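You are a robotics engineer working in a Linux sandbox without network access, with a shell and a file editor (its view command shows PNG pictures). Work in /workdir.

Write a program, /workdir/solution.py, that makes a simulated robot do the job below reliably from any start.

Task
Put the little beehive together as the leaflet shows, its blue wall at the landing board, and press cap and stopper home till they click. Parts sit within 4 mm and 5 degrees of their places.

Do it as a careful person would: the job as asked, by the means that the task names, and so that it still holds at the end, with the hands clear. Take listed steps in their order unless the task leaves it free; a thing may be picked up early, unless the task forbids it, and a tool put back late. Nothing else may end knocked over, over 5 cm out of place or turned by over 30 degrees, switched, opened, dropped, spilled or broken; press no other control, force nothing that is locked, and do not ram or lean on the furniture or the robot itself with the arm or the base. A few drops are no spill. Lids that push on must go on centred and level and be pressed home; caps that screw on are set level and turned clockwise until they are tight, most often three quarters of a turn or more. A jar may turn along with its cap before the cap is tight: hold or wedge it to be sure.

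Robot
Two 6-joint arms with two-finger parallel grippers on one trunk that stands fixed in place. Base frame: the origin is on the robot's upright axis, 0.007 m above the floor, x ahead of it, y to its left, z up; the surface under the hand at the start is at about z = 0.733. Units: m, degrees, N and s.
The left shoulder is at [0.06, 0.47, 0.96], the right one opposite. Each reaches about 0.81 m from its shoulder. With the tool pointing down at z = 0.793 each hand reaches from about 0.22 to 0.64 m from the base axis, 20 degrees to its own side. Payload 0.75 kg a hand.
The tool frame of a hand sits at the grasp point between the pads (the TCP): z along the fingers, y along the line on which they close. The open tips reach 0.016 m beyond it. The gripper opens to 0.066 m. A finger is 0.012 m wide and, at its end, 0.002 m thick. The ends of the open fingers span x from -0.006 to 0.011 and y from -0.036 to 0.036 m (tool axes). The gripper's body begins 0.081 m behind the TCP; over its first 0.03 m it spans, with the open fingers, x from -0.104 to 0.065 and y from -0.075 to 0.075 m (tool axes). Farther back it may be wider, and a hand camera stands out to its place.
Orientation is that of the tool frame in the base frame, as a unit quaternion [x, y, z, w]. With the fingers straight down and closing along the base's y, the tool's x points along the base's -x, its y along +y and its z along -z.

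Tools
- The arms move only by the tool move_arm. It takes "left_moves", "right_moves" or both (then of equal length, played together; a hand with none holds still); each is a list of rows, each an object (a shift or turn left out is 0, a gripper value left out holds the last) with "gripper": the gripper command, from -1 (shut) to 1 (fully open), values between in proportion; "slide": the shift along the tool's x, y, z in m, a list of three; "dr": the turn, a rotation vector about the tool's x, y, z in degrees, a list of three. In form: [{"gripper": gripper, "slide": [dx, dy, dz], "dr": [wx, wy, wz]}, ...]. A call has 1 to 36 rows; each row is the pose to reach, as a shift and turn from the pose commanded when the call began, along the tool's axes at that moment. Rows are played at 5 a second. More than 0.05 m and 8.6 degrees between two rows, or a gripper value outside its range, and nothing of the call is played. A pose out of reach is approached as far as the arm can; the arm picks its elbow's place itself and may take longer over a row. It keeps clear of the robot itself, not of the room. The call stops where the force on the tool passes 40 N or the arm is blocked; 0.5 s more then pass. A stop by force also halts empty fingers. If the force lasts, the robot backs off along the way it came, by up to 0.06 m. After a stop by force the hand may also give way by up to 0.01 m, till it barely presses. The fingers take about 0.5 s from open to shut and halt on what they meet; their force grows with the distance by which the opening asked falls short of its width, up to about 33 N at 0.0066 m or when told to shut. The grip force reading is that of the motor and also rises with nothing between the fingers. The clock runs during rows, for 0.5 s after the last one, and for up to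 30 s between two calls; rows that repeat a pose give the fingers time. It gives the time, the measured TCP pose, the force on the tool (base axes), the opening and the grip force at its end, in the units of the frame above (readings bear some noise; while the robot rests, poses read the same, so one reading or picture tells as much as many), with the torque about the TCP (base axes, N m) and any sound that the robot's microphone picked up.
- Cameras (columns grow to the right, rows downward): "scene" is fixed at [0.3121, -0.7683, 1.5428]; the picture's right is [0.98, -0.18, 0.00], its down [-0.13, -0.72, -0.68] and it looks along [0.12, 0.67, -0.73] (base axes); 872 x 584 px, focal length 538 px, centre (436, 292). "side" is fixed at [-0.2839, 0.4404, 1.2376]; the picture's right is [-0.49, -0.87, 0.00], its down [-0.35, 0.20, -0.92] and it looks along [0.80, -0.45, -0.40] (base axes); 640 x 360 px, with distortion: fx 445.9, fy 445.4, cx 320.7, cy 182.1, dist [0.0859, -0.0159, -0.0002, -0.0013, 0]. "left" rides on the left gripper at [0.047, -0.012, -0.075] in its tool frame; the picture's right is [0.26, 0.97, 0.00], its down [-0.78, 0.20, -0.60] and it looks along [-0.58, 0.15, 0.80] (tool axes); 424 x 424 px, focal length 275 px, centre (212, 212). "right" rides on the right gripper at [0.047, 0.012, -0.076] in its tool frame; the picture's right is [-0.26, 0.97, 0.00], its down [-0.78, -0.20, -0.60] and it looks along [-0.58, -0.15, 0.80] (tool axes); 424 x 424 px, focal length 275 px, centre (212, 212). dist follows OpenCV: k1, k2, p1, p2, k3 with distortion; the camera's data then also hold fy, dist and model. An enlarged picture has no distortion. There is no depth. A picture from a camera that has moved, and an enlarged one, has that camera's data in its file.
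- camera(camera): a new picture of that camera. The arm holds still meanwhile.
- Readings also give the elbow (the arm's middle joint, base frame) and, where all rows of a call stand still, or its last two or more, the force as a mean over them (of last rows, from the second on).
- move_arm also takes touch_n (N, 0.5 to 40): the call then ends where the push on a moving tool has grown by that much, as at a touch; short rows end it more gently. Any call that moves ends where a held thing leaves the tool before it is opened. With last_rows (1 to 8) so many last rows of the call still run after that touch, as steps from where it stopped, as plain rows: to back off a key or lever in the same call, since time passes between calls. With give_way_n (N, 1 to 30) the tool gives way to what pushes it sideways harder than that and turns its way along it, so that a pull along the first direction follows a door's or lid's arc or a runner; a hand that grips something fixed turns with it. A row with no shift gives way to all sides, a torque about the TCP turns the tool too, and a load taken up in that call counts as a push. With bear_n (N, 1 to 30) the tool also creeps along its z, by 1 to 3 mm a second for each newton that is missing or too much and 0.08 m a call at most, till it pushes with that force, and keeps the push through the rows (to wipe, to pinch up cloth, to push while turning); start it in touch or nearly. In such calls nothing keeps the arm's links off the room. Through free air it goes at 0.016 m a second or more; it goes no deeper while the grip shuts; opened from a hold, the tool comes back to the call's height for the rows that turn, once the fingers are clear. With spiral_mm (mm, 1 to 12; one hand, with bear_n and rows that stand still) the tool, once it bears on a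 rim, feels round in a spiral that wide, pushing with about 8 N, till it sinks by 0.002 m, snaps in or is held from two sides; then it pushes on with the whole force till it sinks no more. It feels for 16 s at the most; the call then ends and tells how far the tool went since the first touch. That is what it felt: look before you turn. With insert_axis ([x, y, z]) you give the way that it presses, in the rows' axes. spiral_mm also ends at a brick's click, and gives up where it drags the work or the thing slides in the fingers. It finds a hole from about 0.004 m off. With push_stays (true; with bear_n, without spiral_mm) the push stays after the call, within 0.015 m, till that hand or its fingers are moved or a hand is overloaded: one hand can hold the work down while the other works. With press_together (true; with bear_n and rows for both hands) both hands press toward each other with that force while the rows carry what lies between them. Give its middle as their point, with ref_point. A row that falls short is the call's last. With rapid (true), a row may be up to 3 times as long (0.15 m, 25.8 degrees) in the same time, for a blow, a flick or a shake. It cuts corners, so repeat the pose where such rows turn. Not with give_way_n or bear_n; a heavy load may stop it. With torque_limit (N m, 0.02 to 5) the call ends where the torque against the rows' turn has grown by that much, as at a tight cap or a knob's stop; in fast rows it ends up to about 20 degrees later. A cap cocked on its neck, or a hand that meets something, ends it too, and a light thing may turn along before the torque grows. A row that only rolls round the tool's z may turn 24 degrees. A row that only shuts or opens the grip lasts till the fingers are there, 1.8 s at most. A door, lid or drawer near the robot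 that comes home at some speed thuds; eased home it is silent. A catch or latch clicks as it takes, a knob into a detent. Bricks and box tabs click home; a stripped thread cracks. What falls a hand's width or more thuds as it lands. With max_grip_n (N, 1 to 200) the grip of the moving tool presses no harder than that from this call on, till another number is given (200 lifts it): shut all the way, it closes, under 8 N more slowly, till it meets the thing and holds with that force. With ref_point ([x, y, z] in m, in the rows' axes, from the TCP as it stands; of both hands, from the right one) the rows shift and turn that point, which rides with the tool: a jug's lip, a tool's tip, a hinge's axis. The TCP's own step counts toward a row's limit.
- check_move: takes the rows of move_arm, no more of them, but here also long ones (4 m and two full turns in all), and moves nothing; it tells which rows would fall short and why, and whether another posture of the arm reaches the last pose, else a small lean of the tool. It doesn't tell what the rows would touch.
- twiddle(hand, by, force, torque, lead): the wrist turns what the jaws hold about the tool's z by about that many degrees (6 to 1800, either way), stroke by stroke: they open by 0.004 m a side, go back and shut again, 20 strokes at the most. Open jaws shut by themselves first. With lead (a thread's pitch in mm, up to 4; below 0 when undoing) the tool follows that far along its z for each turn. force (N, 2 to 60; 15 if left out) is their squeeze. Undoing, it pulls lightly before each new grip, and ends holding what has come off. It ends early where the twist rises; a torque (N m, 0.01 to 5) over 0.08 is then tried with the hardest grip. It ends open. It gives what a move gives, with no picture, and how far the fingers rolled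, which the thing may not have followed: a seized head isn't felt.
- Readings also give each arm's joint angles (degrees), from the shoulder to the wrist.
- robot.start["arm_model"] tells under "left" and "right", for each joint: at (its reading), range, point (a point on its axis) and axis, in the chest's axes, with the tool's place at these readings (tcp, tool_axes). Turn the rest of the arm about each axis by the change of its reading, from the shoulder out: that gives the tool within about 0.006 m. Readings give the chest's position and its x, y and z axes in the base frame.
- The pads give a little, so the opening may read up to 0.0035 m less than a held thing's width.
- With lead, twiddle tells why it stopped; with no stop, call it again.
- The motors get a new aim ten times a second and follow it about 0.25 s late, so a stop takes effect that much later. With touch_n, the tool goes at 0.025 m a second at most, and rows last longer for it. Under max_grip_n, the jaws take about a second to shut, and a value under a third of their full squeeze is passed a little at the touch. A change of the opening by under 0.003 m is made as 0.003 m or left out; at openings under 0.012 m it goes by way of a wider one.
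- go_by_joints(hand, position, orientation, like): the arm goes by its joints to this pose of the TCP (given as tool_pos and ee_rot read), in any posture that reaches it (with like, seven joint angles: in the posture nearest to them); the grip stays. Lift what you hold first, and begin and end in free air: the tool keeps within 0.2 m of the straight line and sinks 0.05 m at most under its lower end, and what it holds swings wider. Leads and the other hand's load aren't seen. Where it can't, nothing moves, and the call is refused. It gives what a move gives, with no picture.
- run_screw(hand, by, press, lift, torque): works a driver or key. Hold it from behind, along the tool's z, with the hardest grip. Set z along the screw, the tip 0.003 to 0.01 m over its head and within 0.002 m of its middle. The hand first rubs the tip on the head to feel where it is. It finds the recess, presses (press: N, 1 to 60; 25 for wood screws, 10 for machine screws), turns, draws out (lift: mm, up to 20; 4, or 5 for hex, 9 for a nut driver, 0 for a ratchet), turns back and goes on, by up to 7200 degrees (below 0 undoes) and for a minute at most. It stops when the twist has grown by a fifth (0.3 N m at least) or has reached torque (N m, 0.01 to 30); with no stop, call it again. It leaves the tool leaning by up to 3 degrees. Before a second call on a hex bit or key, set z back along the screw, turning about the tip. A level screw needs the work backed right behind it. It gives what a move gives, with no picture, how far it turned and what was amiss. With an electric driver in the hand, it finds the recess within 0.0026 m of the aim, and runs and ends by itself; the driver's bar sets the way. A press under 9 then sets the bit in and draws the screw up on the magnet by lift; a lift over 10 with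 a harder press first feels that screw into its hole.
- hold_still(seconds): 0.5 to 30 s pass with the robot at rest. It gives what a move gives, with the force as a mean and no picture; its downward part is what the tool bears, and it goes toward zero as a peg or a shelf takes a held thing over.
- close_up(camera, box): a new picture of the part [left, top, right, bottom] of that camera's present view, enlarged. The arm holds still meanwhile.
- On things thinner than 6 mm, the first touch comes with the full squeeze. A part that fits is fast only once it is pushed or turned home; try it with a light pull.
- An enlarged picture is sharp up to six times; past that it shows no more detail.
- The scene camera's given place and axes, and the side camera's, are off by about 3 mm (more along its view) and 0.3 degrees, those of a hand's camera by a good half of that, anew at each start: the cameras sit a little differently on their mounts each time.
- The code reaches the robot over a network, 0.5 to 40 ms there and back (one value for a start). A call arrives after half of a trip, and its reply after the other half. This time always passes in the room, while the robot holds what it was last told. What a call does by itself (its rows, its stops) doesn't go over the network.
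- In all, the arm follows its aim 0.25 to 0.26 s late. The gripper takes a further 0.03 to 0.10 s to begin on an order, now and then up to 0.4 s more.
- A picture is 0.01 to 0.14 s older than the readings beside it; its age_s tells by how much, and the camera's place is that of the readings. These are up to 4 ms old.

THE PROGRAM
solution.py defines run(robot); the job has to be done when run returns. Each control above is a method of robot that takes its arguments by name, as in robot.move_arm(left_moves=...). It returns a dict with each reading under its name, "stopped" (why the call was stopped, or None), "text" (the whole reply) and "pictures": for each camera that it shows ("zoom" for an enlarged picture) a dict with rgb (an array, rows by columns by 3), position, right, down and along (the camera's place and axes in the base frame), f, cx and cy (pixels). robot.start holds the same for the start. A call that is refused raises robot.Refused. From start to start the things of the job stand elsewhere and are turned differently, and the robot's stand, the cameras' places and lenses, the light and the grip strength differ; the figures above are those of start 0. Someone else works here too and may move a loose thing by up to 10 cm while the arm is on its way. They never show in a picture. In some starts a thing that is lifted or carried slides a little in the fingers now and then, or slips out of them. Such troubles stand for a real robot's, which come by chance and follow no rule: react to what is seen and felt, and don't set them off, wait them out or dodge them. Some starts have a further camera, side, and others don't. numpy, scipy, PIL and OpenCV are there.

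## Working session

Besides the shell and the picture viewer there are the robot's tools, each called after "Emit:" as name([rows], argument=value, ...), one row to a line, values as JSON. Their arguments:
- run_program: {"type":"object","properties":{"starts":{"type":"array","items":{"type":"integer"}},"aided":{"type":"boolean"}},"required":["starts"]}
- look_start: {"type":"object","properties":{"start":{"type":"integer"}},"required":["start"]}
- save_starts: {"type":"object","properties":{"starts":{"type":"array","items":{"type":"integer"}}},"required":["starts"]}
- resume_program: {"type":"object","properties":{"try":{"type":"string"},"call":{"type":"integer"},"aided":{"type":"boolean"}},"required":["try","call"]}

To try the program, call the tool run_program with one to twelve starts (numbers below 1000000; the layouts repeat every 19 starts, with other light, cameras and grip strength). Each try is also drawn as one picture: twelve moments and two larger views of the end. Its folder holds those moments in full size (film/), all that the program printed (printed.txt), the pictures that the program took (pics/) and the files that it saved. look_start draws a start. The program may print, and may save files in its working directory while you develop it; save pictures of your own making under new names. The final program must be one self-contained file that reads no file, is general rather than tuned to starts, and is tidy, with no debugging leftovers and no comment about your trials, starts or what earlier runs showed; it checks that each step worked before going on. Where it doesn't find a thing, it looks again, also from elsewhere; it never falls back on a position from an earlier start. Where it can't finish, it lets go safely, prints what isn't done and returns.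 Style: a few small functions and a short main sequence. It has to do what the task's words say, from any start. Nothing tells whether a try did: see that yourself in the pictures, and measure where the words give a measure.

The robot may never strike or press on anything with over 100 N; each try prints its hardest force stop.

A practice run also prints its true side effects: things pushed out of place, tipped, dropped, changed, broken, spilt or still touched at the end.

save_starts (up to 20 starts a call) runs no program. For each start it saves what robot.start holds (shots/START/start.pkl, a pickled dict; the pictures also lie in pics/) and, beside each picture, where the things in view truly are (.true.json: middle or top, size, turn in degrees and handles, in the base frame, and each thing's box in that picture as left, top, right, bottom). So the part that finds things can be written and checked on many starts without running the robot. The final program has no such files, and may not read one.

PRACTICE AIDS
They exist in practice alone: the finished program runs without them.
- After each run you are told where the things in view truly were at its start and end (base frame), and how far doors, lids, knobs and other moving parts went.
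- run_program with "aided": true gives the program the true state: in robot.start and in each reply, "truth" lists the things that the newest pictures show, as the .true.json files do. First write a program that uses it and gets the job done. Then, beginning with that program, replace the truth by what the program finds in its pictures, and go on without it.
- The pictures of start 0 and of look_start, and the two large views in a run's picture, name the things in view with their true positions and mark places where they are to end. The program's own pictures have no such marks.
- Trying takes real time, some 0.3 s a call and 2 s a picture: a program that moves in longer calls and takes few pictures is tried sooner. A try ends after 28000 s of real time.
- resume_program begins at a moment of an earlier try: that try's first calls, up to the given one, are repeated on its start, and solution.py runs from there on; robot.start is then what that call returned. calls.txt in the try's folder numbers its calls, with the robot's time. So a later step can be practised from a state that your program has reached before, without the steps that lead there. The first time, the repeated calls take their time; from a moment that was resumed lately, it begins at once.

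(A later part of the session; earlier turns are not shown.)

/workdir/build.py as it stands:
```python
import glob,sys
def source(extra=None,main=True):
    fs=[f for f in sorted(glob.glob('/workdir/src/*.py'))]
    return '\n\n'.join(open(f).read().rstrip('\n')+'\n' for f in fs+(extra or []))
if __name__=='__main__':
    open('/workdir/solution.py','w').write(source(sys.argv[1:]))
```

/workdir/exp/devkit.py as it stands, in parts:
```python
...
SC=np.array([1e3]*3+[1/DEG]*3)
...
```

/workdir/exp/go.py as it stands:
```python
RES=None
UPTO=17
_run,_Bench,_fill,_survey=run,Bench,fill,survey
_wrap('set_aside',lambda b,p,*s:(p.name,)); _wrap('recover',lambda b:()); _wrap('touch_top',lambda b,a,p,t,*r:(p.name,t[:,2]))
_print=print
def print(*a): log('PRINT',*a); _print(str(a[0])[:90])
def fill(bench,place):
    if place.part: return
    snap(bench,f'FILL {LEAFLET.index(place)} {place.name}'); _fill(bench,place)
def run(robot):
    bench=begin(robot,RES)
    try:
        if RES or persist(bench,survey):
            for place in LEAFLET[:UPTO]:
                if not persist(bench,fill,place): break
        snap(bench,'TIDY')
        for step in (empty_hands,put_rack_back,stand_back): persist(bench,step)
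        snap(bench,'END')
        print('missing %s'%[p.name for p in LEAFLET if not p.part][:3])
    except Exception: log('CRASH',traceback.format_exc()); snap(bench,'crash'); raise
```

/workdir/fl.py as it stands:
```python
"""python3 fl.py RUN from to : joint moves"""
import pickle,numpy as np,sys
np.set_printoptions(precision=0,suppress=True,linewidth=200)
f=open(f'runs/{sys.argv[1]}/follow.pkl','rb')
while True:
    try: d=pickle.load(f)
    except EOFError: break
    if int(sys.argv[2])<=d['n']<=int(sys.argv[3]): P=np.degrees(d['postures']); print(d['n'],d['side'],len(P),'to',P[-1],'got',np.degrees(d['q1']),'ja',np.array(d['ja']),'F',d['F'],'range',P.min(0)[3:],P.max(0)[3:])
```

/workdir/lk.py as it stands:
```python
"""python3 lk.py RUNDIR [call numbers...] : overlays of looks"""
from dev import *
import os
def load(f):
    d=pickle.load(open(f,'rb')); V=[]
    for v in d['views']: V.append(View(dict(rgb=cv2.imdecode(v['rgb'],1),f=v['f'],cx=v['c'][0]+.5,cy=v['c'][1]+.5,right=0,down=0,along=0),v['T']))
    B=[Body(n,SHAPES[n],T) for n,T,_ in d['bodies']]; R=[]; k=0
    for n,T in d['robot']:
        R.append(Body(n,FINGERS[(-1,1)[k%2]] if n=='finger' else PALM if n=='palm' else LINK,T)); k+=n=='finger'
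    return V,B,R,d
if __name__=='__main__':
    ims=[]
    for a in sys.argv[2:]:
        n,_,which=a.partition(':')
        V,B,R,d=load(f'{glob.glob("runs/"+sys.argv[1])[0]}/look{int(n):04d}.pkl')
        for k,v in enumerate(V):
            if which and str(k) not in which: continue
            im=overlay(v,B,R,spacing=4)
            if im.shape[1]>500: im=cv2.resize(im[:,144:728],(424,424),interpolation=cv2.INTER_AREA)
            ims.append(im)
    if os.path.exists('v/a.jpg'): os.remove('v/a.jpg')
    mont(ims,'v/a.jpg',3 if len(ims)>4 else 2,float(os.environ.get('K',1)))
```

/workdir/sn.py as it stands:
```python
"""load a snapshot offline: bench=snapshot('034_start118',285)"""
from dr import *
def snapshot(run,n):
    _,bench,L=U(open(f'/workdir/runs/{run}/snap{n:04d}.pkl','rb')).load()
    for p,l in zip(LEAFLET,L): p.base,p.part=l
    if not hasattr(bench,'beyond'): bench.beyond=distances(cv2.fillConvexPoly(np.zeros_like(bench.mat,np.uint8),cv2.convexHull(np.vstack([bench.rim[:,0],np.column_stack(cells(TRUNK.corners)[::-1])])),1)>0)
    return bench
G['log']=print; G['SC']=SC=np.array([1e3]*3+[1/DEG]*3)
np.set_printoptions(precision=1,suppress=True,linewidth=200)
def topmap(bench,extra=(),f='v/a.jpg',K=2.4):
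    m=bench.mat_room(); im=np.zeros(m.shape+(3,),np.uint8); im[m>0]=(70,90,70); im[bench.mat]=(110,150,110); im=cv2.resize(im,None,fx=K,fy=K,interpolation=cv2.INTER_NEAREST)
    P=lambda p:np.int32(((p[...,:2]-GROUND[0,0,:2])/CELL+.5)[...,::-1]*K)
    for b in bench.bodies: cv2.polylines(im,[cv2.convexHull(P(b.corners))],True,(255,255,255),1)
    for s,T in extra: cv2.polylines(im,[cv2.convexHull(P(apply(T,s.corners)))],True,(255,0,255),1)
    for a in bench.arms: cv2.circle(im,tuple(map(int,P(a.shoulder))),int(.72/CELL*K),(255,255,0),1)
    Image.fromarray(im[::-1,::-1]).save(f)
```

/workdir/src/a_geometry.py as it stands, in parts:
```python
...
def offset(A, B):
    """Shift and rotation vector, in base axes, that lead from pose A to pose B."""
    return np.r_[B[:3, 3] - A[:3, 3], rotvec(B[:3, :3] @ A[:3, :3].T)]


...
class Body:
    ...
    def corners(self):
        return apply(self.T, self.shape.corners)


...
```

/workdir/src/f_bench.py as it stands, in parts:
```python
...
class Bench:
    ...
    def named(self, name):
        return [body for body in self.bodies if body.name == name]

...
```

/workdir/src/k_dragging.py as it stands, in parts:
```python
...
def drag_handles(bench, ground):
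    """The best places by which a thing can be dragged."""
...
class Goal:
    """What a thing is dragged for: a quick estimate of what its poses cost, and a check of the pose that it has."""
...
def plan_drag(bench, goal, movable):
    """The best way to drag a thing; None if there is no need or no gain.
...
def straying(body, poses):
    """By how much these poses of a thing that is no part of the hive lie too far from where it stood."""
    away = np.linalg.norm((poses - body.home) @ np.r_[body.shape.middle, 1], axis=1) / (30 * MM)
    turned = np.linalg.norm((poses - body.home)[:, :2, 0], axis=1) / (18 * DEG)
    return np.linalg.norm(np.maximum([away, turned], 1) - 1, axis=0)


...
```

View /workdir/v/a.jpg

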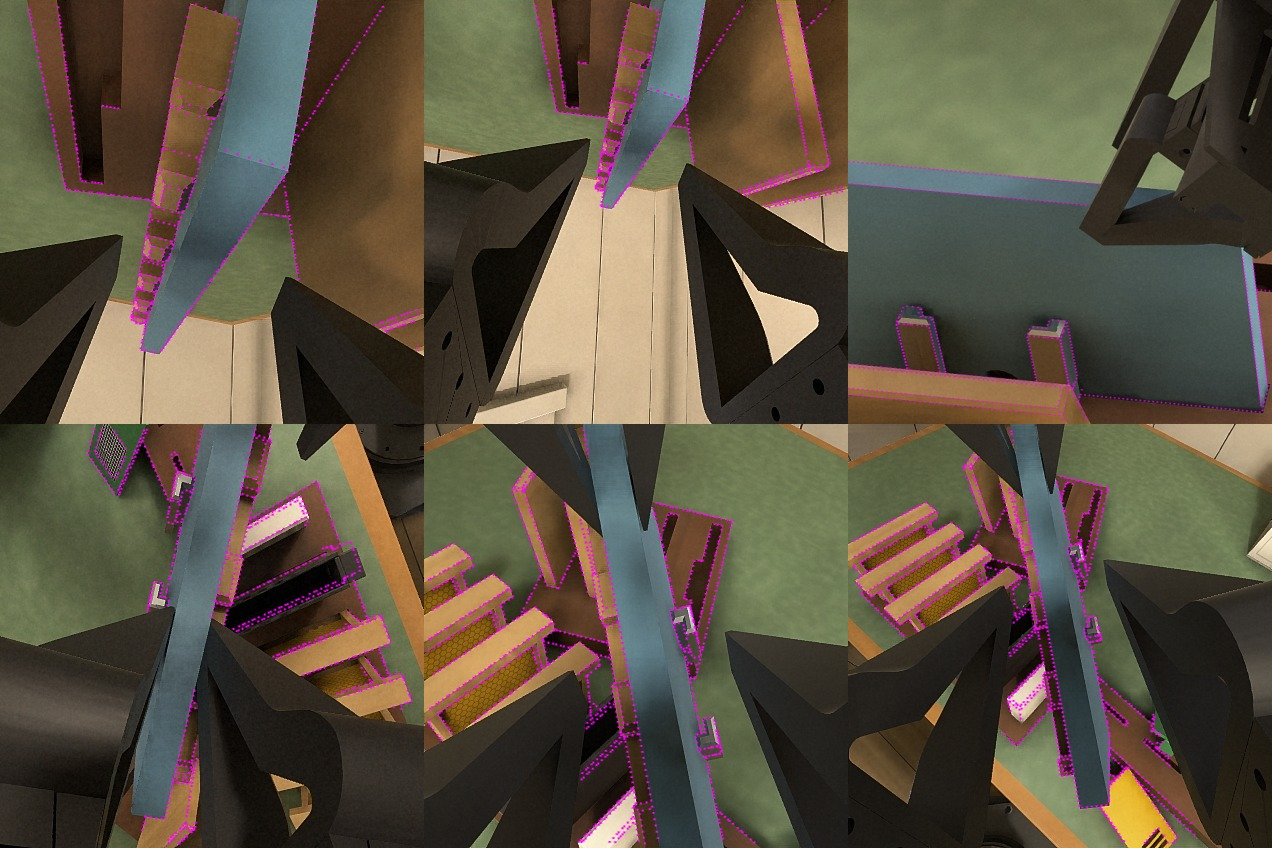

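```bash
cd /workdir && W=150 ./ev 040_start142 7; grep "mouth" runs/040_start142/log.txt | tail -16 | sed 's/  */ /g; s/\(\.[0-9]\)[0-9]\{3,\}/\1/g'; echo; grep mouth runs/040_start138/log.txt | sed -n 4,9p | sed 's/  */ /g; s/\(\.[0-9]\)[0-9]\{3,\}/\1/g'; ./lq 040_start142 1500 | tail -12
```

```text
[812] down [-0.2 0.9 35.3 0.5 1.3 0.2] [1.2 2.2 5.4] 35.2
[818] look green slide 0.45/117 moved [ -0.3 -1.5 -35.3 -0.3 -1.4 -0.2] 4 views all 0.33
[821] look green slide 0.43/92 moved [ 0. -0.4 -0.1 -0.1 0. -0.1] 3 views all 0.35
[821] SEATED green slide [-0.2 0.1 -0. ] [ 0.2 -0.1 0.1] False
[821] SNAP FILL 6 feeder call 821 clock 784.8
[822] look feeder 0.29/541 moved [ 0.9 -0.3 -0.2 0. 0. -0.3] 1 views all 0.25
[824] look wall rack 0.17/899 moved [ 1.9 -0.5 -2.1 0. 0. 0.1] left [ 0.4 0.2 0.7 -0. -0. -0.1] 2 views all 0.25
[824] PRINT the wall rack is not where it was
--
[1426] settle right 12 calls miss 4.47 [ 0.9 0.7 -7.4 0.3 -0.3 0.1]
[1431] look crown board 0.38/667 moved [-1.4 0.6 0.9 2. 5. 0.5] 4 views all 0.37
[1431] mouth [-2.9 0.5 5.3 1.9 5.2 0.1] 0.7 [0.7 1. ]
[1436] look crown board 0.36/661 moved [ 0.2 0.1 -0. 0.7 1.1 -0.2] 4 views all 0.36
[1441] settle right 5 calls miss 1.31 [ 0.4 0.1 2. -0.2 -0.1 -0.1]
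[1446] look crown board 0.35/664 moved [-0.5 0.3 0.9 0.8 1.2 -0.7] 4 views all 0.37
[1446] mouth [ 1.7 -1.3 10.9 0.4 0.6 -0.7] 1.9 [ 0.6 -0.2]
[1446] PRINT the crown board does not go in
--
[1778] SNAP TIDY call 1778 clock 1533.7
[1778] drag plan wall rack merit 29.4 from 78.1 [-35.6 -77.1 54.1] 13 of 13 try 0 10461 []
[1779] PINCH left wall rack lean 0 at [ 40. -98.7 11. ] z [ 0. 0. -1.] y [ 0. -1. 0.] 9.4 q [-24.3 59.7 50.5 -0. 69.8 -37.6]
[1785] look wall rack 0.31/793 moved [0.8 0.8 1.4 0. 0. 0.2] left [-0.3 0.2 -0.8 -0. 0.1 -0.1] 5 views all 0.33
[1789] look wall rack 0.39/522 moved [ 0.6 -0.1 0.1 0. 0. 0. ] 3 views all 0.40
[1789] settle left 0 calls miss 0.15 [-0.4 0.7 0.3 -0.3 0.1 0. ]
[1793] settle left 3 calls miss 7.52 [ -2.5 2.7 -10.7 0.2 0.9 0.5]
[1793] PRINT the fingers do not get round the wall rack
[1125 1486] mouth [ 0.4 -1.4 10.9 -0.3 -0.2 0.1] -7.3 [ 0. -0.8]
[1211 1588] mouth [-0.8 -0.1 9.6 0.1 -0.1 -0.1] -8.9 [0. 0.]
[1274 1649] mouth [ 0.1 -0. 11. 0. 0.3 0.3] -7.3 [0. 0.]
[1325 1698] mouth [ 0.7 1. 6.9 -1.3 -3.7 0.3] 0.7 [0. 0.]
[1338 1712] mouth [-0.7 -1. 10.8 -0. 0.5 0.3] 1.5 [-0.4 -0.6]
[1352 1727] mouth [ 1. -0.1 5.5 -1.1 -3.6 0.1] -0.4 [0.2 0.2]
[1372 1746] mouth [ 0.9 -0.5 5.2 -1.2 -4. -0.2] -0.3 [-0.7 0.5]
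[1392 1768] mouth [-3.6 1.1 5.2 1.9 5.1 0.7] 0.7 [-1.3 0.3]
[1409 1785] mouth [ 1.3 -0.7 4.7 -1.2 -4. -0. ] -0.8 [ 1.7 -0.5]
[1431 1808] mouth [-2.9 0.5 5.3 1.9 5.2 0.1] 0.7 [0.7 1. ]
[1446 1825] mouth [ 1.7 -1.3 10.9 0.4 0.6 -0.7] 1.9 [ 0.6 -0.2]
[1478 1863] mouth [-0.6 -0.6 1.9 0.1 0.2 0.1] -7.8 [0. 0.]
[1530 1916] mouth [-0.1 0.6 47.1 0.3 -0. -0.3] -4.8 [0. 0.]
[1591 1973] mouth [ 1.3 0.5 1. 0.8 -0.1 -0. ] -3.6 [0. 0.]
[1699 2092] mouth [-0.1 -0.2 1.1 -0.2 0.1 0.2] -6.8 [0. 0.]
[1764 2176] mouth [ 1.5 0.2 7.9 0.1 -0.4 -0.1] -3.6 [0. 0.]

[607 853] mouth [ 1.4 0.2 102.4 -0.1 -0.5 0.3] -2.0 [0. 0.]
[620 865] mouth [ -1. 0.1 101. 1.7 1. 0.1] -2.5 [-0.8 -0.1]
[637 879] mouth [ -1.1 0.1 100. 1.8 2. 0. ] -2.6 [ 0.1 -0.1]
[650 890] mouth [ 0.4 -0.1 102. -0. -0.2 -0.1] -2.7 [1.1 0. ]
[663 901] mouth [ 0.7 0.5 100.2 -2.9 -2. 0.2] -1.9 [0.7 0.8]
[677 912] mouth [-0.7 0.2 95.2 0.3 0.4 0.2] -9.3 [ 0.4 -0.5]
[1723 2140] SNAP FILL 16 roof
[1725 2142] PINCH right roof lean 0
[1742 2155] SET_IN right roof
[1764 2176] mouth [ 1.5 0.2 7.9 0.1 -0.4 -0.1] -3.6 [0. 0.]
[1778 2188] SEATED roof [-1. 0.3 0.1] [-0. -0.1 -0.1] False
[1778 2188] SNAP TIDY
[1778 2189] drag plan wall rack merit 29.4 from 78.1 [-35.6 -77.1 54.1] 13 of 13 try 0 10461 []
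[1779 2192] PINCH left wall rack lean 0
[1793 2202] PRINT the fingers do not get round the wall rack
[1793 2202] RECOVER
[1804 2214] SNAP END
[1804 2214] PRINT missing []
```

```bash
cd /workdir && python3 lk.py 040_start142 1789:012 824:01 1325:0; python3 fl.py 040_start142 1779 1800 | cut -c1-150;  W=170 ./dq 040_start142 | head -30; sed -n 1,40p src/b_parts.py | grep -n "def wall_rack_shape" -A14
```

```text
1779 right 16 to [ 67. -13. 102.  -3.  71.   2.] got [ 67. -14. 103.  -4.  70.   2.] ja [ 68. -14.   0. 103.  -4.  71.   2.] F [2. 5. 4.] range [ -4. 
1780 left 22 to [-23.  54.  52.  -3.  74. -37.] got [-23.  55.  51.  -4.  75. -37.] ja [23. 56.  0. 51.  4. 75. 37.] F [-10.   4.   2.] range [ -3.  7
1786 left 2 to [-23.  56.  53.  -3.  71. -37.] got [-23.  57.  52.  -2.  71. -37.] ja [23. 57.  0. 52.  2. 72. 37.] F [ 3. -1.  1.] range [ -3.  71. -
1790 left 3 to [-23.  59.  53.  -3.  69. -37.] got [-23.  57.  53.  -3.  69. -37.] ja [23. 58.  0. 52.  3. 70. 37.] F [-5.  2. 12.] range [ -3.  69. -
1791 left 1 to [-23.  60.  53.  -2.  69. -37.] got [-23.  58.  53.  -3.  69. -37.] ja [23. 58.  0. 52.  3. 70. 37.] F [-5.  2. 21.] range [ -2.  69. -
1792 left 1 to [-23.  60.  53.  -2.  69. -38.] got [-24.  58.  52.  -3.  69. -37.] ja [24. 58.  0. 52.  3. 70. 37.] F [-15.   7.  22.] range [ -2.  69
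1793 left 1 to [-23.  60.  53.  -2.  69. -38.] got [-24.  58.  52.  -3.  69. -37.] ja [24. 58.  0. 52.  3. 70. 37.] F [-6.  2. 21.] range [ -2.  69. -
1795 left 4 to [-23.  55.  52.  -2.  73. -37.] got [-23.  55.  52.  -2.  72. -37.] ja [23. 55.  0. 52.  2. 72. 37.] F [14. -6. -3.] range [ -2.  70. -
1796 left 16 to [-23.  50.  44.  -2.  86. -37.] got [-23.  50.  45.  -2.  85. -38.] ja [23. 50.  0. 45.  2. 86. 38.] F [ 2. -0. -4.] range [ -2.  73. 
1797 left 20 to [-65. -14. 104.  -2.  72.   0.] got [-65. -15. 104.  -2.  72.  -0.] ja [ 65. -15.   0. 104.   2.  72.   0.] F [ 4. -6.  3.] range [ -2
106 drag plan wall rack merit 12.8 from 36.0 [-48.2 -1.2 3.6] 2 of 4
106 PINCH left end wall lean 10 at [-42. 0.9 55.2] z [0.5 0.2 -0.9] 16.0 q [-27.4 55.5 55.6 -33.5 59.2 -80.5]
122 hauled [-5.6 2.6 -1.] read [16.7 -8.1 1.2] gap 9.1 short [-1.8 -1.9 0.2 0.1 -0.8 -0.2]
129 stage [-26.9 12.9 1.1] went [-19.8 14.5 2.1] footing 0.2 crept [-0.5 -0.8 -2.7]
138 DRAGGED [7.5 1.4 2.6 0. 0. 1.]
138 drag plan wall rack merit 6.8 from 35.1 [24.8 101.8 -67.2] 15 of 15
209 PINCH left end wall lean 0 at [42. 0. 55.] z [0. 0. -1.] 10.0 q [-46.8 62.3 36. 5.4 72.9 -121.]
223 hauled [2.3 4.1 -1.] read [7.9 -10.6 -2.5] gap 8.8 short [-6.9 -7.6 1. -0.5 0.4 -0.4]
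231 stage [9.8 17.3 -12.2] went [16.8 24.1 -11.8] footing 0.09 crept [0.3 -0.1 0.5]
232 hauled [-0.1 4.4 -0.8] read [10.1 -11.6 -0.5] gap 9.1 short [6.1 3.9 -0.3 0.8 -0.5 -1.2]
239 stage [-2.3 16.3 -12.1] went [-8. 15.8 -9.4] footing 0.09 crept [-0.9 0.2 -0.]
240 hauled [3. 3.4 -1.] read [-5.9 1.9 3.4] gap 9.1 short [-4.8 -7. 1.7 -0.5 0. -0.1]
248 stage [15.4 18.1 -16.3] went [21.2 27. -15.5] footing 0.09 crept [-0.1 0.3 -1.]
249 hauled [1.7 4.1 -0.8] read [-11.5 0.8 4.2] gap 9.1 short [2.7 1.1 1.1 0. -0.5 -1.3]
258 stage [4. 15.1 -11.4] went [4.1 16.3 -8.7] footing 0.09 crept [-0.5 -0.3 -1.4]
259 hauled [0.7 4.6 -0.6] read [-7.6 0.7 2.4] gap 9.1 short [-0.9 -4.4 1.3 -0.1 -0.1 0.3]
267 stage [0.1 25.7 -14.8] went [0.8 31.1 -14.6] footing 0.09 crept [-0.2 0.3 -1.4]
276 DRAGGED [10.5 11.4 -0.4 0. 0. 6.7]
465 PINCH left end wall lean 3 at [42. 0.3 72.] z [-0.5 0. -0.9] 10.0 q [-38.6 51. 60. 31.5 59.5 116.6]
493 PINCH right end wall lean 0 at [0. 0. 90.] z [0.5 0. -0.9] 10.0 q [77.3 40.2 78.4 -75.8 76.3 -82.]
539 PINCH left end wall lean 0 at [40. 0. 90.] z [-0.7 0. -0.7] 10.0 q [-36.7 37. 89.2 59. 38.4 -92.5]
563 PINCH right end wall lean 0 at [0. 0. 90.] z [0.3 0. -1.] 10.0 q [35.7 39.9 59.1 42. 72.8 79.6]
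824 PRINT the wall rack is not where it was
1446 PRINT the crown board does not go in
1725 PINCH right roof lean 0 at [0. 0. 55.] z [0. 0. -1.] 15.2 q [-2.5 30.1 98.6 -0. 51.3 -81.9]
1778 drag plan wall rack merit 29.4 from 78.1 [-35.6 -77.1 54.1] 13 of 13
1779 PINCH left wall rack lean 0 at [40. -98.7 11.] z [0. 0. -1.] 9.4 q [-24.3 59.7 50.5 -0. 69.8 -37.6]
1793 PRINT the fingers do not get round the wall rack
1804 PRINT missing []
```

View /workdir/v/a.jpg

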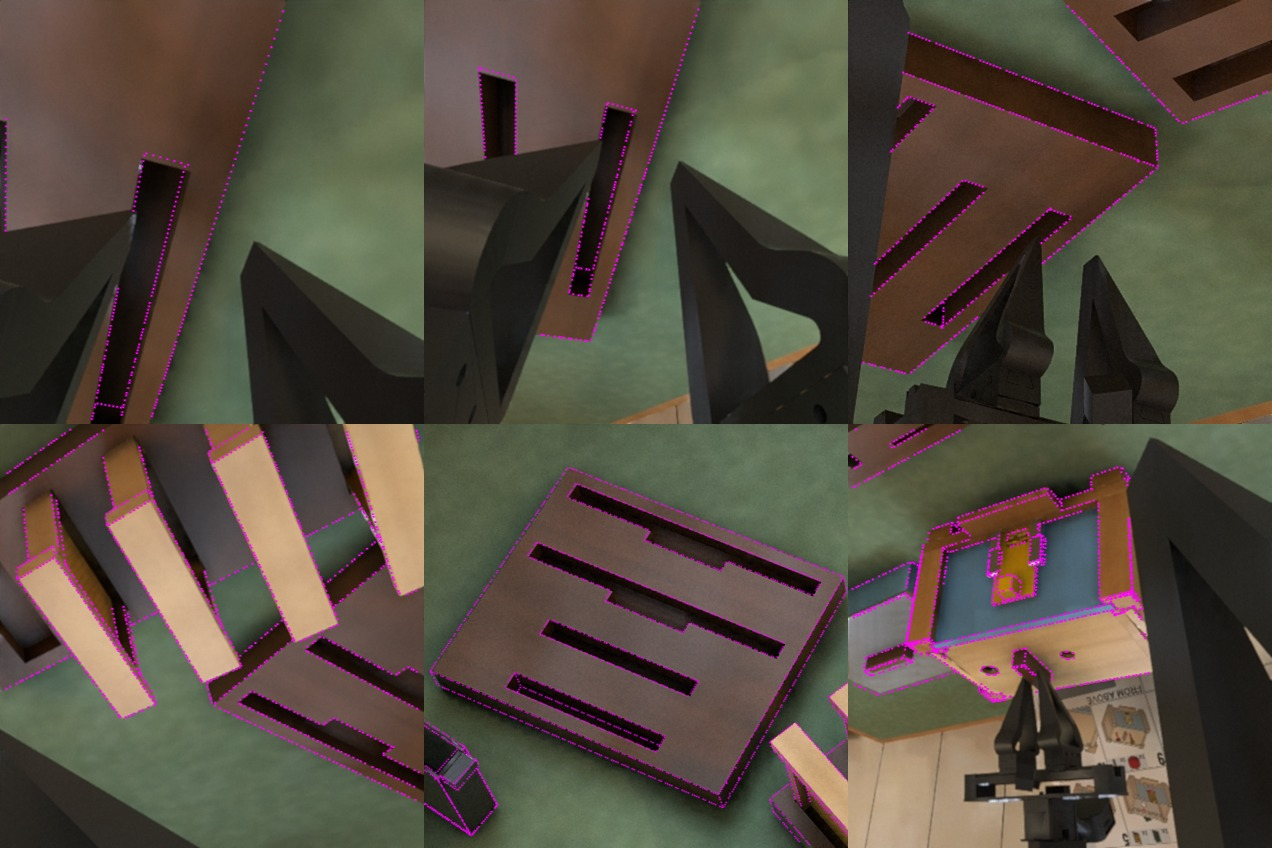

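```bash
cd /workdir && grep -n "def wall_rack_shape" -A16 src/b_parts.py; cat zo.py | head -20
```

```text
49:def wall_rack_shape():
50-    """Only the nearest pocket is hollow, for a finger to go in."""
51-    wood = ((105.2, (-82.4, 65)), (105.2, (-103.4, -94)), ((55.3, 105.2), (-94, -82.4)), ((-105.2, -55.3), (-94, -82.4)))
52-    pockets = ((55.3, (-52.1, -40.5)), (93.3, 5.8), (29.2, (-13.8, 0)), (93.3, (44.3, 55.9)), (29.2, (36.3, 50)))
53-    return Shape([*(box(x, y, (0, 20), "brown") for x, y in wood), *(box(x, y, (19, 20.02), "hole") for x, y in pockets)])
54-
55-
56-def slide_shape(paint, *openings):
57-    return Shape([box(22, (-3, 0), (0, 80), paint), box(7.5, (-17.6, -3), (64, 79.7), paint),
58-                  *(box(x, (-3.02, 0.02), z, look) for x, z, look in openings)])
59-
60-
61-SHAPES = {
62-    "floor": floor_shape(),
63-    "blue wall": long_wall_shape("blue", 48),
64-    "white wall": long_wall_shape("white", 55),
65-    "end wall": Shape([plate(54.5, 5, 105, "pine", 1.5)]),
"""python3 zo.py RUN radius_mm call:view ... : crops about the looked-at part"""
from lk import *
ims=[]
for a in sys.argv[3:]:
    n,k=a.split(':')
    V,B,R,d=load(glob.glob(f'runs/{sys.argv[1]}*/look{int(n):04d}.pkl')[0]); b=B[d['part']]
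    for j in k:
        v=V[int(j)]; px=v.project(b.middle)[0]; r=v.f*float(sys.argv[2])*MM/v.project(b.middle)[1]; K=200/r
        im=overlay(v,B,R,k=K,spacing=2); c=(px*K).astype(int)+400
        ims.append(cv2.copyMakeBorder(im,400,400,400,400,0)[c[1]-200:c[1]+200,c[0]-200:c[0]+200])
os.remove('v/a.jpg'); mont(ims,'v/a.jpg',3,1)
```

```bash
cd /workdir && grep "^\[179[3-9]\|^\[180" runs/040_start142/log.txt | cut -c1-150; cat src/f_bench.py; grep -n "def take_stock" -A32 src/h_finding.py
```

```text
[1793 2202] settle left 3 calls miss 7.52 [ -2.5   2.7 -10.7   0.2   0.9   0.5]
[1793 2202] PRINT the fingers do not get round the wall rack
[1793 2202] RECOVER
[1801 2210] look floor 0.33/1345 moved [-0.4  0.2  0.   0.   0.   0. ] 4 views all 0.30 cpu 0.9
[1804 2214] look wall rack 0.21/1068 moved [ 5.4 -5.5 -2.8  0.   0.   1. ] 3 views all 0.21 cpu 1.6
[1804 2214] SNAP END call 1804 clock 1563.3
[1804 2214] PRINT missing []
# ---------------------------------------------------------------- what stands where

TRUNK = Body("trunk", Shape([box((-220, 185), 625, (700, 835), "robot")]), np.eye(4))
TABLE = Shape([box((0, 1200), 1200, (-150, 0), "mat")])

CELL = 4 * MM
GROUND = np.moveaxis(np.mgrid[0:300, -250:250, 0:1][..., 0], 0, -1) * CELL


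def cells(points):
    """The rows and columns of points on the map of the table."""
    index = np.rint((points[..., :2] - GROUND[0, 0, :2]) / CELL).astype(np.int32)
    return tuple(np.moveaxis(np.clip(index, 0, np.array(GROUND.shape[:2], np.int32) - 1), -1, 0))


def footprint(shape, poses):
    """A map of what the shape covers at any of these poses."""
    covered = np.zeros(GROUND.shape[:2], np.uint8)
    for T in poses:
        cv2.fillConvexPoly(covered, cv2.convexHull(np.column_stack(cells(apply(T, shape.corners))[::-1])), 1)
    return covered > 0


def distances(covered):
    """A map of the distance to the covered cells in millimetres, negative within them."""
    away = lambda area: cv2.distanceTransform(np.uint8(~area), cv2.DIST_L2, 5).clip(0, 999) * CELL / MM
    return away(covered) - away(~covered)


def outline(shape, T):
    """Points of a shape's frame, as balls of no size, round what it covers of the table in this attitude."""
    points = apply(T, shape.corners)
    corners = points[cv2.convexHull(np.float32(points[:, :2]), returnPoints=False)[:, 0]]
    sides = [np.linspace(a, b, int(np.linalg.norm(b - a) / (15 * MM)) + 2)[1:] for a, b in zip(corners, np.roll(corners, 1, 0))]
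    return np.float32(np.pad(apply(inv(T), np.vstack(sides)), ((0, 0), (0, 1))))


def pooled(supports):
    shares, counts = np.transpose(list(supports))
    return shares @ counts / max(counts.sum(), 1), counts.sum()


def astray(support):
    """Whether pictures that should show a body fail to."""
    share, count = support
    return count > 30 and share < np.interp(count, (30, 200), (0.09, 0.19))


def racked(body):
    """Whether this is a wall in its rack, where it may lean either way."""
    return isinstance(body.base, Body) and body.base.name == "wall rack"


def leaning(wall, degrees):
    """The pose of a wall that leans so far in its pocket of the rack."""
    seat = min((wall.base.T @ T for _, T in STOCK["wall rack"]), key=lambda T: apart(T, wall.T)[0])
    return seat @ shift(z=7) @ turn("x", degrees) @ shift(z=-7)


def lean_of(wall):
    return rotvec((inv(leaning(wall, 0)) @ wall.T)[:3, :3])[0] / DEG


class Bench:
    """The robot, its cameras and all that is known of the things on the table."""

    def __init__(self, robot):
        self.robot, self.side = robot, "scene"
        self.arms = [Arm(robot, "left"), Arm(robot, "right")]
        self.lens = View(robot.start["pictures"]["scene"])
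        self.table = Body("table", TABLE, shift(z=742))
        self.bodies, self.lost, self.random = [], [], np.random.default_rng(0)
        self.urgency = 1  # how much it is worth to draw things nearer
        self.mat, self.rim = np.zeros(GROUND.shape[:2], bool), np.zeros((1, 2), np.int32)
        self.beyond = distances(~self.mat)

    def named(self, name):
        return [body for body in self.bodies if body.name == name]

    @property
    def floor(self):
        if not self.named("floor"):
            raise Trouble("the hive's floor is not to be seen")
        return self.named("floor")[0]

    def other(self, arm):
        return self.arms[arm is self.arms[0]]

    def resting(self, *left_out):
        return [body for body in self.bodies if body.base not in self.arms and body not in left_out]

    def loose(self):
        """The parts that lie by themselves on the table."""
        return [body for body in self.bodies if not body.base and body.name not in STANDS]

    def obstacles(self, *left_out):
        return [TRUNK, self.table, *self.resting(*left_out)]

    def group(self, base):
        return [base, *(body for body in self.bodies if body.base is base)]

    def lose(self, body):
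        """Forgets where a body is, with all that it bears."""
        body.base = None
        self.lost.append(self.group(body))
        self.bodies = [other for other in self.bodies if other not in self.lost[-1]]

    def shoot(self, owner, points=None):
        """A new picture by an arm's camera or by the fixed one, enlarged to the points if any are given."""
        lens = owner.lens
        if points is None:
            return View(self.robot.camera(camera=owner.side)["pictures"][owner.side], lens.T, self.limbs())
        pixels = np.clip(lens.project(points)[0], 0, lens.size)
        half = lens.size / 2 * np.clip(((np.ptp(pixels, axis=0) + 30) / lens.size).max(), 0.17, 0.95)
        middle = np.clip((pixels.min(0) + pixels.max(0)) / 2, half, lens.size - half)
        frame = [int(round(v)) for v in (*(middle - half), *(middle + half))]
        return View(self.robot.close_up(camera=owner.side, box=frame)["pictures"]["zoom"], lens.T, self.limbs())

    def leeway(self, body, scale=1.0):
        """The play of a body on what bears it."""
        if body.base in self.arms:
            hand = body.base.T
            return Play([body], spread((2, 0.7, 2), (3, 3, 1), hand) * scale, apply(hand, PINCH * MM))
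        if body.base:
            lean = 0.7 if body.base.name == "floor" else 2
            return Play([body], spread(0.7, (lean, lean, 0.7)) * scale, body.T[:3, 3])
        if body.T[2, 2] < 0.99:
            return Play([body], spread((2, 2, 1), 2) * scale, body.middle)
        return Play(self.group(body), spread((1.2, 1.2, 0.4 / np.sqrt(scale)), (0, 0, 0.06 / body.shape.radius)) * scale)

    def limbs(self):
        return [limb for arm in self.arms for limb in arm.bodies()]

    def glance(self, owner):
        """A wide view, its camera set right by the known things in it."""
        view = self.shoot(owner)
        if owner is not self:
            play = owner.play([view, *self.group(owner)[1:]])
            fit([view], self.resting(), [play], self.group(owner)[1:], (70, 36, 14, 6))
            owner.learn(play)
        return view

    def chart(self, view):
        """Notes where a view shows the bare mat."""
        pixels, depth = view.project(GROUND + self.table.T[:3, 3])
        bare = (view.paints(pixels)[..., 0] > 0.3) & view.shows(pixels) & (depth > 0.1)
        self.mat |= cv2.medianBlur(np.uint8(bare), 7) > 0
        patches = cv2.findContours(np.uint8(self.mat), cv2.RETR_EXTERNAL, cv2.CHAIN_APPROX_SIMPLE)[0]
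        self.rim = cv2.convexHull(max(patches, key=cv2.contourArea, default=self.rim))
        corners = np.vstack([self.rim[:, 0], np.column_stack(cells(TRUNK.corners)[::-1])])
        self.beyond = distances(cv2.fillConvexPoly(np.zeros_like(self.mat, np.uint8), cv2.convexHull(corners), 1) > 0)

    def overhang(self, balls):
        """How far each set of balls sticks out beyond the table and the trunk, where the room's walls may be."""
        return (self.beyond[cells(balls)] * MM + balls[..., 3]).max(-1, initial=0)

    def mat_room(self):
        """A map of the distance to where the table ends, or to where something stands that is no part of the job."""
        reach = cv2.getStructuringElement(cv2.MORPH_ELLIPSE, (35, 35))
        return distances(cv2.morphologyEx(np.uint8(self.mat), cv2.MORPH_CLOSE, reach) == 0)

    def on_table(self, point):
        return cv2.pointPolygonTest(self.rim, np.float32(cells(point)[::-1]), True) * CELL > -35 * MM

    def cameras_on(self, points):
        """The cameras that have a free sight of some of these points."""
        points = np.vstack([points, (points + points.mean(0)) / 2, points.mean(0)])
        for owner in (*self.arms, self):
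            pixels, depth = owner.lens.project(points)
            if (owner.lens.shows(pixels) & (depth < trace(owner.lens, pixels, self.limbs())[0])).mean() > 0.15:
                yield owner

    def refit(self, views, shown, guesses, scale, seats=()):
        """Fits some bodies as one, from each guessed pose of the first and snugly in each seat; gives the best fit's merit and play."""
        part, hidden, found = shown[0], [body for body in self.bodies if body not in shown], []
        for T, leeway, favour in [*((T, scale, 1) for T in guesses), *((T, 0.7, 1.08) for T in seats)]:
            move(self.group(part), T)
            play = self.leeway(part, leeway)
            share, count = pooled(fit(views, shown, [play], hidden, (int(40 * leeway), int(min(20 * leeway + 10, 30)), 12)).values())
            found.append((favour * share * count / (count + 20), part.T, play))
        merit, T, play = max(found, key=first)
        move(self.group(part), T)
        return merit, play

    def refit_lean(self, views, wall, *guesses):
        self.refit(views, [wall], [*guesses, *(leaning(wall, degrees) for degrees in (-8, 0, 8))], 1)

    def refit_rack(self, views, group, guesses, scale, _):
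        """Fits the wall rack by its base first, and again as a whole; in between, each wall finds its own lean."""
        before, found = [body.T for body in group], []
        for shown in (group[:1], group):
            self.refit(views, shown, guesses, 2.3 * scale)
            for wall in group[1:]:
                self.refit_lean(views, wall)
                wall.T = leaning(wall, lean_of(wall))
            found.append((*self.refit(views, group, [group[0].T], 2.3 * scale), [body.T for body in group]))
            arrange(group, before)
        merit, play, poses = max(found, key=first)
        arrange(group, poses)
        return merit, play

    def look(self, part, points=None, scale=1.0, guesses=(), seats=()):
        """Sets hands and bodies right by new pictures, enlarged on the part or the points; gives their support."""
        points = part.corners if points is None else points
        hidden = lambda shown: [body for body in self.bodies if body not in shown]
        views, plays, still = [], {}, self.resting()
        for owner in self.cameras_on(points):
            new = [self.shoot(owner, points)]
            if owner is self:
                plays[owner] = Play(new, spread(2, 0.15), points.mean(0))
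            else:
                new = [self.shoot(owner)] + new if owner.moved else new
                plays[owner] = owner.play(new + self.group(owner)[1:])
            fit(new[:1], still, [plays[owner]], hidden(still), (16, 6))
            views += new
        if not views:
            return {body: (0.0, 0) for body in self.bodies}
        grounds = [self.leeway(body) for body in still if not body.base and body is not part]
        firm = [body for body in still if not racked(body)]
        fit(views, firm, grounds, hidden(firm), (8,), 9)
        refit = self.refit_rack if part.name == "wall rack" and scale > 2 else self.refit
        own = refit(views, self.group(part), guesses or [part.T], scale, seats)[1]
        support = fit(views, self.bodies, [own, *plays.values(), *grounds], limits=(8,))
        for wall in filter(racked, still):
            if support[wall][0] < 0.28 and support[wall][1] > 60:
                self.refit_lean(views, wall, *[wall.T] * (wall is part))
        support = fit(views, self.bodies, [own, *plays.values(), *grounds], limits=(5,))
        for arm in self.arms:
            if arm in plays:
                arm.learn(plays[arm])
            if arm.held:
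                arm.hold = inv(arm.held.T) @ arm.T
        return {body: pooled(map(support.get, self.group(body))) for body in support}
342:def take_stock(bench):
343-    """Checks that things are where they are thought to be, large ones first, and searches for those that are not."""
344-    for arm in bench.arms:
345-        park(bench, arm)
346-    things = sorted(bench.resting(*(place.part for place in LEAFLET)), key=lambda body: -body.shape.radius)
347-    support = bench.look(things[0], around([body.middle for body in things], 50)) if things else {}
348-    for body in things:
349-        if body in bench.bodies and support[body][0] < 0.2 and astray(bench.look(body, scale=4)[body]):
350-            bench.lose(body)
351-            if body.shape.radius > 0.1:
352-                look_for(bench, bench, [Search(bench, bench.lost[-1], fallen=True)])
353-    find_lost(bench)
354-
355-
356-def survey(bench):
357-    """Finds everything on the table."""
358-    bench.bodies, bench.lost = [], []
359-    for name in ("floor", "roof", "crown board", "wall rack", "frame rack", "holder", "feeder",
360-                 "yellow slide", "green slide", "cage", "stopper", "cap"):
361-        ground = Body(name, SHAPES[name], shift(x=450))
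362-        bench.lost.append([ground, *(Body(kind, SHAPES[kind], ground.T @ seat, ground) for kind, seat in STOCK.get(name, ()))])
363-    searches = [Search(bench, group, fallen=False) for group in bench.lost]
364-    for arm in bench.arms:
365-        park(bench, arm)
366-    look_for(bench, bench, searches)
367-    if bench.bodies:
368-        level_table(bench)
369-    for arm in outlooks(bench):
370-        look_for(bench, arm, searches)
371-    bench.lost = [group for group in bench.lost if group[0] not in bench.bodies]
372-    for body in bench.bodies:
373-        bench.mat |= footprint(body.shape, [body.T])
```

```bash
cd /workdir && python3 build.py exp/devkit.py exp/go.py; cat dr.py | head -12; cat > /tmp/e.py <<'EOF'
from sn import *
bench=snapshot('040_start142',1804); rack=bench.named('wall rack')[0]
print(offset(rack.home,rack.T)*SC,rack.T[2,3]-bench.table.T[2,3],straying(rack,rack.T[None]))
for h in drag_handles(bench,rack): print(h.arm.side,h.point*1e3,h.costs.min().round(1))
for i in range(3): print(plan_drag(bench,Goal(rack, lambda poses: np.interp(straying(rack, poses), (0, 0.3, 20), (0, 25, 300)), 24),[]) is None)
topmap(bench,[(rack.shape,rack.home)],K=1.6)
EOF
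export OMP_NUM_THREADS=1 OPENBLAS_NUM_THREADS=1; PYTHONPATH=$PYTHONPATH:/workdir python3 /tmp/e.py
```

```text
"""offline drop data"""
from dev import *
import dev,os
G=dev.__dict__
dec=lambda p:{**p,'rgb':cv2.imdecode(p['rgb'],1)}
DROPS=sorted(glob.glob('/workdir/runs/0*/drop*.pkl'),key=lambda f:(f.split('_')[0],int(f.split('start')[1].split('/')[0]),f))
class Rob:
    Refused=KeyError
    def load(s,d):
        s.pic=p=dec(d['pic']); s.K=K=4 if d['side']=='scene' else 2; s.big=cv2.resize(p['rgb'],None,fx=K,fy=K,interpolation=cv2.INTER_CUBIC)
        for t in map(dec,d['tiles']):
            a=p['f']*K/t['f']; M=np.array([[a,0,p['cx']*K-.5-a*(t['cx']-.5)],[0,a,p['cy']*K-.5-a*(t['cy']-.5)]])
[ 24.4 115.6  -3.5   0.    0.  -56.2] -0.011432301757454133 [4.]
True
True
True
```

```bash
cd /workdir && grep -n "def level_table" -A22 src/h_finding.py; cat > /tmp/e.py <<'EOF'
from sn import *
for r in sorted(glob.glob('runs/040_start*')):
    S=sorted(glob.glob(r+'/snap*'))
    for s in (S[0],S[len(S)//3],S[-1]):
        b=snapshot(r[5:],int(s[-8:-4]))
        print(r[-3:],s[-8:-4],'table %.0f'%(b.table.T[2,3]*1e3),*['%s %.0f'%(x.name[:6],(x.corners[:,2].min()-b.table.T[2,3])*1e3) for x in b.bodies if not x.base])
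EOF
export OMP_NUM_THREADS=1 OPENBLAS_NUM_THREADS=1; PYTHONPATH=$PYTHONPATH:/workdir python3 /tmp/e.py
```

```text
277:def level_table(bench):
278-    """Puts all that is known on one level table, and sets the fixed camera's lean by it."""
279-    grounds = [body for body in bench.bodies if not body.base]
280-    level = np.median([body.corners[:, 2].min() for body in grounds])
281-    for ground in grounds:
282-        ray = ground.middle - bench.lens.T[:3, 3]
283-        move(bench.group(ground), pose(ray * (level - ground.corners[:, 2].min()) / ray[2]) @ ground.T)
284-    views = [bench.shoot(bench, apply(ground.T, merged(bench.group(ground)).corners)) for ground in grounds]
285-    plays = [Play(bench.group(ground), spread((3, 3, 0), (0, 0, 0.5))) for ground in grounds]
286-    plays += [Play(bench.bodies, spread((0, 0, 3), 0)), Play([bench.lens, *views], spread(0, (0.25, 0.25, 0)))]
287-    fit(views, bench.bodies, plays, limits=(8, 8, 5))
288-    bench.table.T = pose(grounds[0].corners.min(0) * UP)
289-
290-
291-def outlooks(bench):
292-    """The hands' cameras in turn, from several places high over the table."""
293-    for arm in [arm for arm in bench.arms[::-1] if not arm.held]:
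294-        inward = -np.sign(arm.shoulder[1])
295-        for waist, pitch, elbow, bend, roll in ((30, -5, 90, 95, 0), (50, 15, 65, 115, 35), (10, 22, 55, 105, -80)):
296-            travel(bench, arm, forward(arm.shoulder, np.array([inward * waist, pitch, elbow, 0, bend, inward * roll]) * DEG)[0], 66)
297-            yield arm
298-        park(bench, arm)
299-
136 0098 table 734 floor 0 roof -0 crown  0 cage -1 stoppe 0 holder 3 yellow 3 wall r -0 frame  -0 feeder -2 cap 0
136 0695 table 734 floor -0 roof -0 crown  0 cage -1 stoppe -0 holder 3 wall r -1 frame  -0 feeder -2 cap 1
136 1459 table 734 floor -0 holder 1 wall r -1 frame  -1
137 0083 table 746 floor 0 roof -0 crown  -1 holder 1 yellow -1 green  -0 stoppe -1 cap -0 cage -1 wall r -0 frame  -0
137 0886 table 746 floor -0 roof -0 crown  -0 holder 0 stoppe -1 cap 0 cage -0 wall r -0 frame  0
137 1670 table 746 floor -0 holder -0 wall r 0 frame  -0
138 0094 table 739 floor -0 roof -1 cage -1 crown  -2 yellow -0 green  -0 stoppe -0 cap -0 holder 3 frame  -0 feeder -1 wall r -1
138 0770 table 739 floor -0 roof -1 cage -0 crown  -1 green  0 stoppe -0 cap -0 holder 1 frame  0 feeder -1 wall r 0
138 1644 table 739 floor 0 holder 1 frame  0 wall r -0
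139 0094 table 728 floor 0 roof 1 crown  1 wall r 0 yellow 2 cage 0 green  1 stoppe -0 cap 0 holder 3 frame  -1
139 0667 table 728 roof -0 crown  -0 wall r -1 yellow -0 cage 0 green  -1 stoppe -0 cap 1 holder 1 frame  -1 floor -1
139 1619 table 728 wall r -0 holder -0 frame  -2 floor -1
140 0093 table 741 floor -0 roof -0 crown  -0 holder 1 yellow -1 green  -1 cage -0 stoppe -0 cap 0 wall r -1 frame  -3
140 0769 table 741 floor -0 roof 0 crown  0 holder -0 green  -1 cage -0 stoppe -1 cap 0 wall r -1 frame  -1
140 1622 table 741 floor 0 holder -0 wall r -1 frame  -2
141 0105 table 737 floor 0 roof 0 crown  -0 yellow 2 cage 0 stoppe 0 cap 0 wall r -1 holder 4 green  -1 frame  -0
141 0798 table 737 floor -0 roof -0 crown  -0 stoppe 0 cap 0 wall r -1 holder 2 green  -1 frame  -0 cage 3
141 1662 table 737 floor -0 roof -0 wall r -1 holder 0 frame  -1
142 0106 table 736 cage -1 cap 0 floor -3 roof -0 crown  -1 holder 1 yellow -4 green  -3 stoppe -1 frame  -6 wall r -8 feeder -7
142 0830 table 736 cage -1 cap 0 floor -7 roof -2 crown  -2 holder -1 stoppe -2 frame  -6 wall r -8 feeder -4
142 1804 table 736 floor -9 holder -2 frame  -9 wall r -11
```

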